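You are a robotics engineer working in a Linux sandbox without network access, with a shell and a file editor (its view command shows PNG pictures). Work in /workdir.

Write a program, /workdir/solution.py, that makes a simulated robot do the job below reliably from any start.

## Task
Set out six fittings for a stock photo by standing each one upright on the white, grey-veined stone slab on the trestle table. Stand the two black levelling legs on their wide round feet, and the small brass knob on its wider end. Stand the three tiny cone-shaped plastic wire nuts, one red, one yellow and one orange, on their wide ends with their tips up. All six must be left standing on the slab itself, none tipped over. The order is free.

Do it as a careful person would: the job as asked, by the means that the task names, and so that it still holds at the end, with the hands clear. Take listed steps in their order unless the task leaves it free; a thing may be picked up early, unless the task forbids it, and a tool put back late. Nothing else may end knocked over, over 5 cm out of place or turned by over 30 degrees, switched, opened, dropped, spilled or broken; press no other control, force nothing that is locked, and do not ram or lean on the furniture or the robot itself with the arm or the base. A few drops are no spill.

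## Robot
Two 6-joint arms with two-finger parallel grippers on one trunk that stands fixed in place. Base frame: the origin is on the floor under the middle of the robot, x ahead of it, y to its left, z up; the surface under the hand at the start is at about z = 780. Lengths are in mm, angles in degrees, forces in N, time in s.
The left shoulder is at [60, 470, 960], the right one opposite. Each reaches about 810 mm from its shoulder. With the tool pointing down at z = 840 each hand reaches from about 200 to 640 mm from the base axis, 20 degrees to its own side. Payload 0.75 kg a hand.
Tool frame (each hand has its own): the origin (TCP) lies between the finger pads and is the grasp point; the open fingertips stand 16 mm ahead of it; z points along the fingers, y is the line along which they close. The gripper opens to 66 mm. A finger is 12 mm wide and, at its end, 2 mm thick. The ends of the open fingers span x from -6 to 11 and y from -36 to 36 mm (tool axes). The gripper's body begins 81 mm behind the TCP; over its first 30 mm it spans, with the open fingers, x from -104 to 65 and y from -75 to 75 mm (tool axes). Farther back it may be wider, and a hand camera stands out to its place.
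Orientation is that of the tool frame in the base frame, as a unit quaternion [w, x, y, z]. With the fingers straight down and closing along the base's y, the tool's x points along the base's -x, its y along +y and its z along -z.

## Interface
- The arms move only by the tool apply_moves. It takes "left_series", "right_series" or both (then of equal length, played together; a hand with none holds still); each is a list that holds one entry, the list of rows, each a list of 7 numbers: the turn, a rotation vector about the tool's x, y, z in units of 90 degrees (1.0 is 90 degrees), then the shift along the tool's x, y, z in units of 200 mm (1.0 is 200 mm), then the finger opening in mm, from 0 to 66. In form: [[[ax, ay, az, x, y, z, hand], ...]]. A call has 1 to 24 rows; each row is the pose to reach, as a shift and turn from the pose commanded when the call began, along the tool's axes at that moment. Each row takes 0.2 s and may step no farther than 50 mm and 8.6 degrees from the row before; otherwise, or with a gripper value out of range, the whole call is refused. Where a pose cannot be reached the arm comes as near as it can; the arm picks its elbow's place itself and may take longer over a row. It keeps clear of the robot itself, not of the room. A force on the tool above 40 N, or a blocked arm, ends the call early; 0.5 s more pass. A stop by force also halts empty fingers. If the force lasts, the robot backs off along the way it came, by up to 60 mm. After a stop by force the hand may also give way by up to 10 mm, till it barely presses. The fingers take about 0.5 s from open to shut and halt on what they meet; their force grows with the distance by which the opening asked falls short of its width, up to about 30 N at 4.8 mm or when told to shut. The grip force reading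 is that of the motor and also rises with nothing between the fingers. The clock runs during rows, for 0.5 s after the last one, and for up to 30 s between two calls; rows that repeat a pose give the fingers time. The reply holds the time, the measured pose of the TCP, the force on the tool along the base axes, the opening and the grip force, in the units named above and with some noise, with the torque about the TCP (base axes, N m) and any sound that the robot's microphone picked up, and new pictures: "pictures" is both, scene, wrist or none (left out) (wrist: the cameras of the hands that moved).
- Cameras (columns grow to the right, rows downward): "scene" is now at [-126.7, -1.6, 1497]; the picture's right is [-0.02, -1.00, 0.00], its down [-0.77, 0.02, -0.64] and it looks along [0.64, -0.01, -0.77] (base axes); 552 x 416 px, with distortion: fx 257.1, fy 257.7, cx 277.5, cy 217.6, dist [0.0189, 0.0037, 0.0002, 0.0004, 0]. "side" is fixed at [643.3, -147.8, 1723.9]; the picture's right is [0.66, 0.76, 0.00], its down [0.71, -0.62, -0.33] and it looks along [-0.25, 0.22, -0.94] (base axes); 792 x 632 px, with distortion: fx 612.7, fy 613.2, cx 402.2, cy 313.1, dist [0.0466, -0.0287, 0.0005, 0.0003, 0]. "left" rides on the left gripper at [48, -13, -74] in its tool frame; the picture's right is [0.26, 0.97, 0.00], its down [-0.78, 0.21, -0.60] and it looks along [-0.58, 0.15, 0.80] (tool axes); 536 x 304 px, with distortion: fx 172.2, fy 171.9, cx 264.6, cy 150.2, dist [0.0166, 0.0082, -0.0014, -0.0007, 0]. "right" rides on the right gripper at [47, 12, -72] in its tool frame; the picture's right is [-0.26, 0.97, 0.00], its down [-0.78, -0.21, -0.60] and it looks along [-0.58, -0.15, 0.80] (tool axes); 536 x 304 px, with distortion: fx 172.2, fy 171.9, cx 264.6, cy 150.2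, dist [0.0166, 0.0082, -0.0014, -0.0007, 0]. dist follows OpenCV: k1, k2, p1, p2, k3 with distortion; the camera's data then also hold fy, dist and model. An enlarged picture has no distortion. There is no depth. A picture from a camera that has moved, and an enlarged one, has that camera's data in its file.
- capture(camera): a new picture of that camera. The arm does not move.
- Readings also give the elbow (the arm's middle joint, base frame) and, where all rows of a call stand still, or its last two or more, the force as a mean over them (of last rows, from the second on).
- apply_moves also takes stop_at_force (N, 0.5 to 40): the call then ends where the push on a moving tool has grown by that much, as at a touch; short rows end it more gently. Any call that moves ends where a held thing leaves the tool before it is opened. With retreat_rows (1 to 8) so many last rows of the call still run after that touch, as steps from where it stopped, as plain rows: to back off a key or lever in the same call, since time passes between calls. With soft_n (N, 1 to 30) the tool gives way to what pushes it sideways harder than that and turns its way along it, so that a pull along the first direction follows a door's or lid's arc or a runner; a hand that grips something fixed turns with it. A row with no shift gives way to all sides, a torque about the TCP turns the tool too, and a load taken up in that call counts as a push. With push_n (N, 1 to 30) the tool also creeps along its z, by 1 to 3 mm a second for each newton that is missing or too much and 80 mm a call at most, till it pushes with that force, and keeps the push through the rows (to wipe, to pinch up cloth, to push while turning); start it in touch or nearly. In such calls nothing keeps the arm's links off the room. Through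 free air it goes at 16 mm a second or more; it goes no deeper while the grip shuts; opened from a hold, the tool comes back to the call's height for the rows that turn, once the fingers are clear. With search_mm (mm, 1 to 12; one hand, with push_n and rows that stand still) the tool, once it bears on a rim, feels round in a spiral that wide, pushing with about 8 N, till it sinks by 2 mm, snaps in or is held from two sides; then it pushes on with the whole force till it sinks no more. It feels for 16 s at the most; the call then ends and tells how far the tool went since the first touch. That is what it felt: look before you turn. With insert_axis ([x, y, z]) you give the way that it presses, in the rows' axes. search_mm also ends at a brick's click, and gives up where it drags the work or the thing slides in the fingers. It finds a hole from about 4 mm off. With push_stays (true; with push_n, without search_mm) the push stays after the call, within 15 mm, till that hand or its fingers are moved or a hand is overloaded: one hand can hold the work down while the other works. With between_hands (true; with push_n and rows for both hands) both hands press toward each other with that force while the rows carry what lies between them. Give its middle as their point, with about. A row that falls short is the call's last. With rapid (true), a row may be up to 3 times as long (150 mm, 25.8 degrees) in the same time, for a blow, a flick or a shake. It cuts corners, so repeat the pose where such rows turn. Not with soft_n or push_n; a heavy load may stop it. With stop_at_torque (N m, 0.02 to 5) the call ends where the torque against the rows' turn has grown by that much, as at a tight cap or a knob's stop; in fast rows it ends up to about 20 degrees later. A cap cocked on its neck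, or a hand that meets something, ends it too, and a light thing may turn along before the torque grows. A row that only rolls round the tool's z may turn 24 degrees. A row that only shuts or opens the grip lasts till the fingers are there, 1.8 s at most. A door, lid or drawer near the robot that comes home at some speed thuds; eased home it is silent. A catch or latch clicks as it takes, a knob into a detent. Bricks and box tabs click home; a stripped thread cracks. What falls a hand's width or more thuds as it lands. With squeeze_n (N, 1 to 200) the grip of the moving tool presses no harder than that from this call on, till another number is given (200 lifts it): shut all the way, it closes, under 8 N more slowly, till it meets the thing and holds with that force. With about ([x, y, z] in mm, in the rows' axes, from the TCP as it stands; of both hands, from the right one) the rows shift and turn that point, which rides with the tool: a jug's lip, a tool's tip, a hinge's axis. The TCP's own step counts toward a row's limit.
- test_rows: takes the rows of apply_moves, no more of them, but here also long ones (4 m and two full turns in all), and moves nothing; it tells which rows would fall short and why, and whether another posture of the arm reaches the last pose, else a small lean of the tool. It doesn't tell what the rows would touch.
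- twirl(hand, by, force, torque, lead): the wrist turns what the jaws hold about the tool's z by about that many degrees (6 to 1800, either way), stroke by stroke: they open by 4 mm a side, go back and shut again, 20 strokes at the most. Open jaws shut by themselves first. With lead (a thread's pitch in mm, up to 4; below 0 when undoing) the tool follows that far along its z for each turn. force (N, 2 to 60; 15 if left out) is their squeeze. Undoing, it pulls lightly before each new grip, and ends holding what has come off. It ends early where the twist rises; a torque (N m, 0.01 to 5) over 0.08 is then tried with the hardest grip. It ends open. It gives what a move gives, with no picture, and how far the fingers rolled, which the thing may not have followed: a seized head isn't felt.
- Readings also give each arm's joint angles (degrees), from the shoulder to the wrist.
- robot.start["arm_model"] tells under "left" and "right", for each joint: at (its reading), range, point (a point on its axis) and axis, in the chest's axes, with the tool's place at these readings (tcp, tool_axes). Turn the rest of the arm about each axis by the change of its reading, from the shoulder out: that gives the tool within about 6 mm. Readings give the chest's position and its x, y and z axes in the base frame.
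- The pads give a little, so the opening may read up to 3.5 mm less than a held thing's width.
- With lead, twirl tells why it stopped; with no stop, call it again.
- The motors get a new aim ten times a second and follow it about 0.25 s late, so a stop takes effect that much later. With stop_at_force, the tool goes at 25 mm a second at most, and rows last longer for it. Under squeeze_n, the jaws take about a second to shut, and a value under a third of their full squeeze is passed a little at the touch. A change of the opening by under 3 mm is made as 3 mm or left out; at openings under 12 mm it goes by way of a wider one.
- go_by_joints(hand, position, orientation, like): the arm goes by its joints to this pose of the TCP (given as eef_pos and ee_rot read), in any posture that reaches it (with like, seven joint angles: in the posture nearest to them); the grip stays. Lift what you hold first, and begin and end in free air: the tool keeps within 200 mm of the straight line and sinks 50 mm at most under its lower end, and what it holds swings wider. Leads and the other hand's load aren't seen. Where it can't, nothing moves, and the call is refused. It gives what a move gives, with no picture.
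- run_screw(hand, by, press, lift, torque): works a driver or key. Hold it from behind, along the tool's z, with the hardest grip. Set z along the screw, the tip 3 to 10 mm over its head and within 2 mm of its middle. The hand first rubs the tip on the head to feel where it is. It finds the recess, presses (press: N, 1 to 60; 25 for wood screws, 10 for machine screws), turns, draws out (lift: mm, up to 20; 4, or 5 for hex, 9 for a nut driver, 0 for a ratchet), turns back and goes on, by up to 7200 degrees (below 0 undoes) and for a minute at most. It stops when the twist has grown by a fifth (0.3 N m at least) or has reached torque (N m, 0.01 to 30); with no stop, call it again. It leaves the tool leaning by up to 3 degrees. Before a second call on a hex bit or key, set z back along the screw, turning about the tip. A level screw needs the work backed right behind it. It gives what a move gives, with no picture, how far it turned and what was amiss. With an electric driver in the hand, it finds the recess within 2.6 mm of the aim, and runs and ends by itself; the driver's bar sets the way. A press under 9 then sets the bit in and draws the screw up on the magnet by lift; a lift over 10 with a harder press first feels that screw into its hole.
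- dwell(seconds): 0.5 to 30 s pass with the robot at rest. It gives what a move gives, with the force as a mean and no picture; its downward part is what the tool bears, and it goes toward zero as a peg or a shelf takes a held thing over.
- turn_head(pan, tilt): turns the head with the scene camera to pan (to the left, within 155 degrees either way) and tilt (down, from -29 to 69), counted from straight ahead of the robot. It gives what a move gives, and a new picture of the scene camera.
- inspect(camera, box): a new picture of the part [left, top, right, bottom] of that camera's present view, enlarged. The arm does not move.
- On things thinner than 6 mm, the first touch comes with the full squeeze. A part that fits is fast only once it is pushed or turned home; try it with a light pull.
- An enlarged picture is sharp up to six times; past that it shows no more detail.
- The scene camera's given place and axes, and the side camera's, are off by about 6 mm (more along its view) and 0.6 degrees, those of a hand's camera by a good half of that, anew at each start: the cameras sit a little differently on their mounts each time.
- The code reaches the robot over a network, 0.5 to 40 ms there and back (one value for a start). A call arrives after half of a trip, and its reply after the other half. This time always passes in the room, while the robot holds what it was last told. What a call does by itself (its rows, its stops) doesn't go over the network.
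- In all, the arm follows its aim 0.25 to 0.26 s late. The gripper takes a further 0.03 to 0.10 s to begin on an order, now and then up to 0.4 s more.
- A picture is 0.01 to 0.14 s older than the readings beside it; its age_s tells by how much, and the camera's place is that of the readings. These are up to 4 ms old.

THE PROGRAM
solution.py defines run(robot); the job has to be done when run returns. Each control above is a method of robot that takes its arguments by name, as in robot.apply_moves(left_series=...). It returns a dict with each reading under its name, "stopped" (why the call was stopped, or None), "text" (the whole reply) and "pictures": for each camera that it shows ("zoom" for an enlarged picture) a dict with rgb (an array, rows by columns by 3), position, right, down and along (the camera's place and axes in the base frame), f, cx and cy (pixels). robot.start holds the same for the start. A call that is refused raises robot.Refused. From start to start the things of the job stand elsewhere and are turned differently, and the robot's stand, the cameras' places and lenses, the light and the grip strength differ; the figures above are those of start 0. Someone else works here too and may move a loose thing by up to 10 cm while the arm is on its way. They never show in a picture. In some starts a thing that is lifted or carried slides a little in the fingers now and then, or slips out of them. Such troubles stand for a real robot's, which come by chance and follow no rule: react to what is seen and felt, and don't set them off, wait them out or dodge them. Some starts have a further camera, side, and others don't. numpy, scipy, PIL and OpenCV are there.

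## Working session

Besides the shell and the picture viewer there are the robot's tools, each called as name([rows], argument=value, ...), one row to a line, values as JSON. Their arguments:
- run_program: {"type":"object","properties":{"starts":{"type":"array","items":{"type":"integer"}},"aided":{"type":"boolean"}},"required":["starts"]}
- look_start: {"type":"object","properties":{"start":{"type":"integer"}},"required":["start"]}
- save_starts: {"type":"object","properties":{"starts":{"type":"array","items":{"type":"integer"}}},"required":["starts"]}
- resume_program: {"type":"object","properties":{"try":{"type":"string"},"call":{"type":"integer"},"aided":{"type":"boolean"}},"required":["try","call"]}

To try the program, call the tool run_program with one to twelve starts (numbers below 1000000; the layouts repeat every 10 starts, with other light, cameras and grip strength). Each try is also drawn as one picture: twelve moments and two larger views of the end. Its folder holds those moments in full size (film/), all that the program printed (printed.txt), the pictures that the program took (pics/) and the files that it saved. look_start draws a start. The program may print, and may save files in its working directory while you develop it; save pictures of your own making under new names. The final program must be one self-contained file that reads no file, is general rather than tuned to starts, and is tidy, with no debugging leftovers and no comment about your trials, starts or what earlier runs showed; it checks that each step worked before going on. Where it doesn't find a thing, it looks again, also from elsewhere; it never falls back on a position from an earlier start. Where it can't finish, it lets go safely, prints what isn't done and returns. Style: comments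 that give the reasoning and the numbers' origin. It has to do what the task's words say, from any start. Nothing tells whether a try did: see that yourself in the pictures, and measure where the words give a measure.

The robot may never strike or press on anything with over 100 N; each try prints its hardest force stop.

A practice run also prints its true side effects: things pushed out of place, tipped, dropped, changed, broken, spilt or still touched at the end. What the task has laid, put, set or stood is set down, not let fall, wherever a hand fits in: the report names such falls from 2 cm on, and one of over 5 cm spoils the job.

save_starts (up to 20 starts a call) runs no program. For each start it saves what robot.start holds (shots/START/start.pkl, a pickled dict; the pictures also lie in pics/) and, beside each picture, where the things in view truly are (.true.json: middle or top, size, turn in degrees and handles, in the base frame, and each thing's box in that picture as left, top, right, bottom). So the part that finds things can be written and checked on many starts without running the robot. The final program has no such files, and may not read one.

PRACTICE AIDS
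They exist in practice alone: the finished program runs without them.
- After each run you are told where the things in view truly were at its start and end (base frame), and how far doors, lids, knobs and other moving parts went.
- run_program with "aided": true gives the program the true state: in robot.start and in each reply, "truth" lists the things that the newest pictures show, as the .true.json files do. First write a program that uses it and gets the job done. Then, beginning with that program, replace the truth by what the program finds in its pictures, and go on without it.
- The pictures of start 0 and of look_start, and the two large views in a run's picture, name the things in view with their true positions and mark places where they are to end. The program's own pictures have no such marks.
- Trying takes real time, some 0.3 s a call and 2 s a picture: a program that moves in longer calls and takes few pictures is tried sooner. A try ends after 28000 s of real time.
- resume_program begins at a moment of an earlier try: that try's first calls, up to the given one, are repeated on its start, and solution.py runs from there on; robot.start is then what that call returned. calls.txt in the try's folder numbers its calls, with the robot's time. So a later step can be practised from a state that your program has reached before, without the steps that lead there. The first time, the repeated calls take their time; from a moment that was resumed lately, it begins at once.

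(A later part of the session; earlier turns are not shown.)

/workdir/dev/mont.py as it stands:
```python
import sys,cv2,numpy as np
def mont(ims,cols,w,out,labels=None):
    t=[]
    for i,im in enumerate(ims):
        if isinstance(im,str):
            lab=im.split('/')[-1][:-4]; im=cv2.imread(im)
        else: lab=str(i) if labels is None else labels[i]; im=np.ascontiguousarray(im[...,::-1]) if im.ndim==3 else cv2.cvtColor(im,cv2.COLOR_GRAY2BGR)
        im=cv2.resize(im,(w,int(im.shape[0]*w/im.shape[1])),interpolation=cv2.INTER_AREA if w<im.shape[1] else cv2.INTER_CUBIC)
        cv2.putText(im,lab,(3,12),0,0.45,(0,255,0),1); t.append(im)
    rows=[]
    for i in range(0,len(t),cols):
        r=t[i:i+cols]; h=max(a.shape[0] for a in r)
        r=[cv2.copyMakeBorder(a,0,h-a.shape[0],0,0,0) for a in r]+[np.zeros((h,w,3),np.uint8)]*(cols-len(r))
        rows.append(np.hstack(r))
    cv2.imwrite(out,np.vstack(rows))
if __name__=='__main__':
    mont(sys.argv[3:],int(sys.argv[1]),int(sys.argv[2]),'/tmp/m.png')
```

```bash
cd /workdir && p(){ s=$1; shift; for n in "$@"; do ls runs/031_start$s/pics/${n}_zoom.png 2>/dev/null; done; }; python3 dev/mont.py 4 400 $(p 11999 270 277 294) $(ls runs/031_start11999/pics/29[6-9]_zoom.png | head -1) $(p 5333 107 109 237 243 259) $(p 6444 112 122 136); sed -n 274,282p runs/031_start11999/calls.txt
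```

```text
274 286.5 s apply_moves
275 286.5 s inspect
276 288.3 s apply_moves
277 288.3 s inspect
278 292.1 s apply_moves
279 294.6 s apply_moves
280 294.7 s inspect
281 300.1 s apply_moves
282 301.2 s apply_moves
```

View /tmp/m.png

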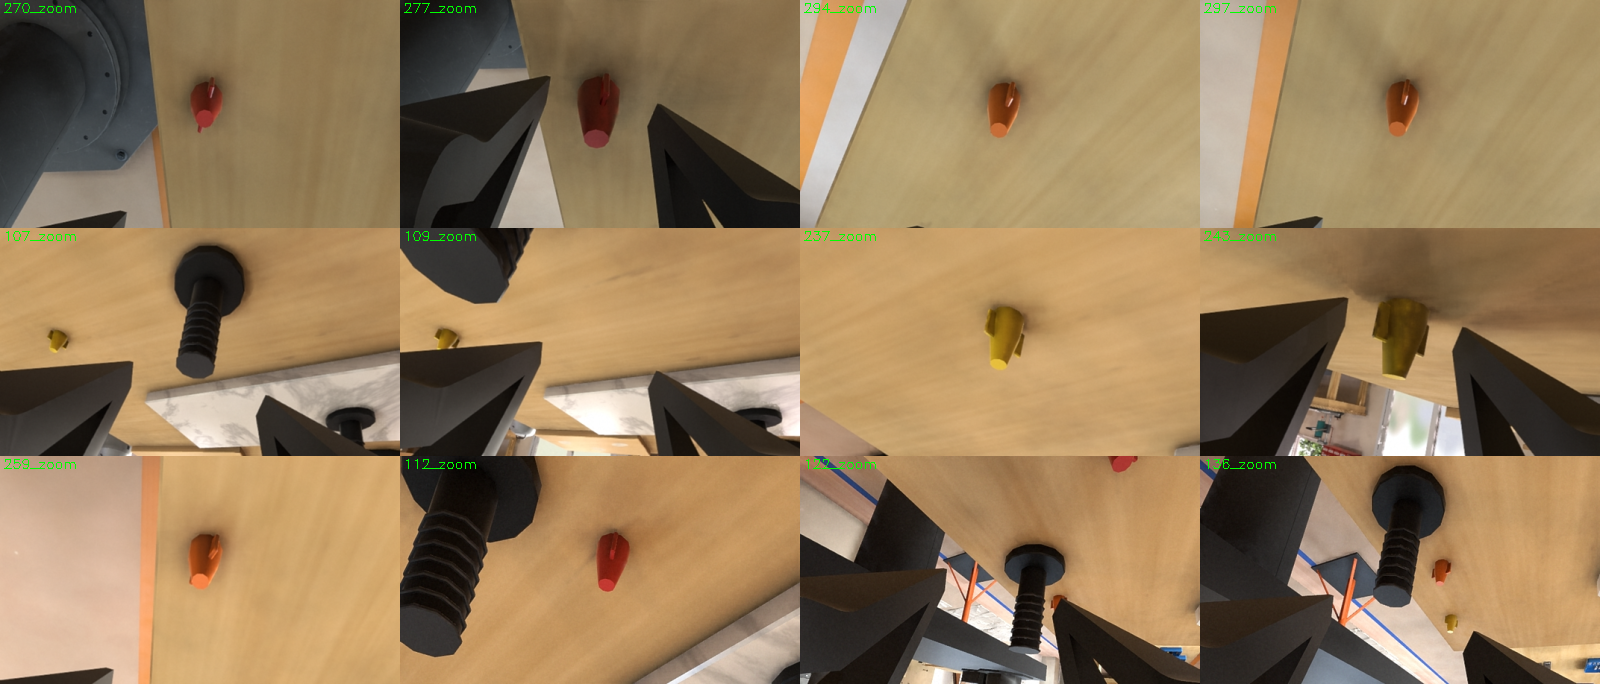

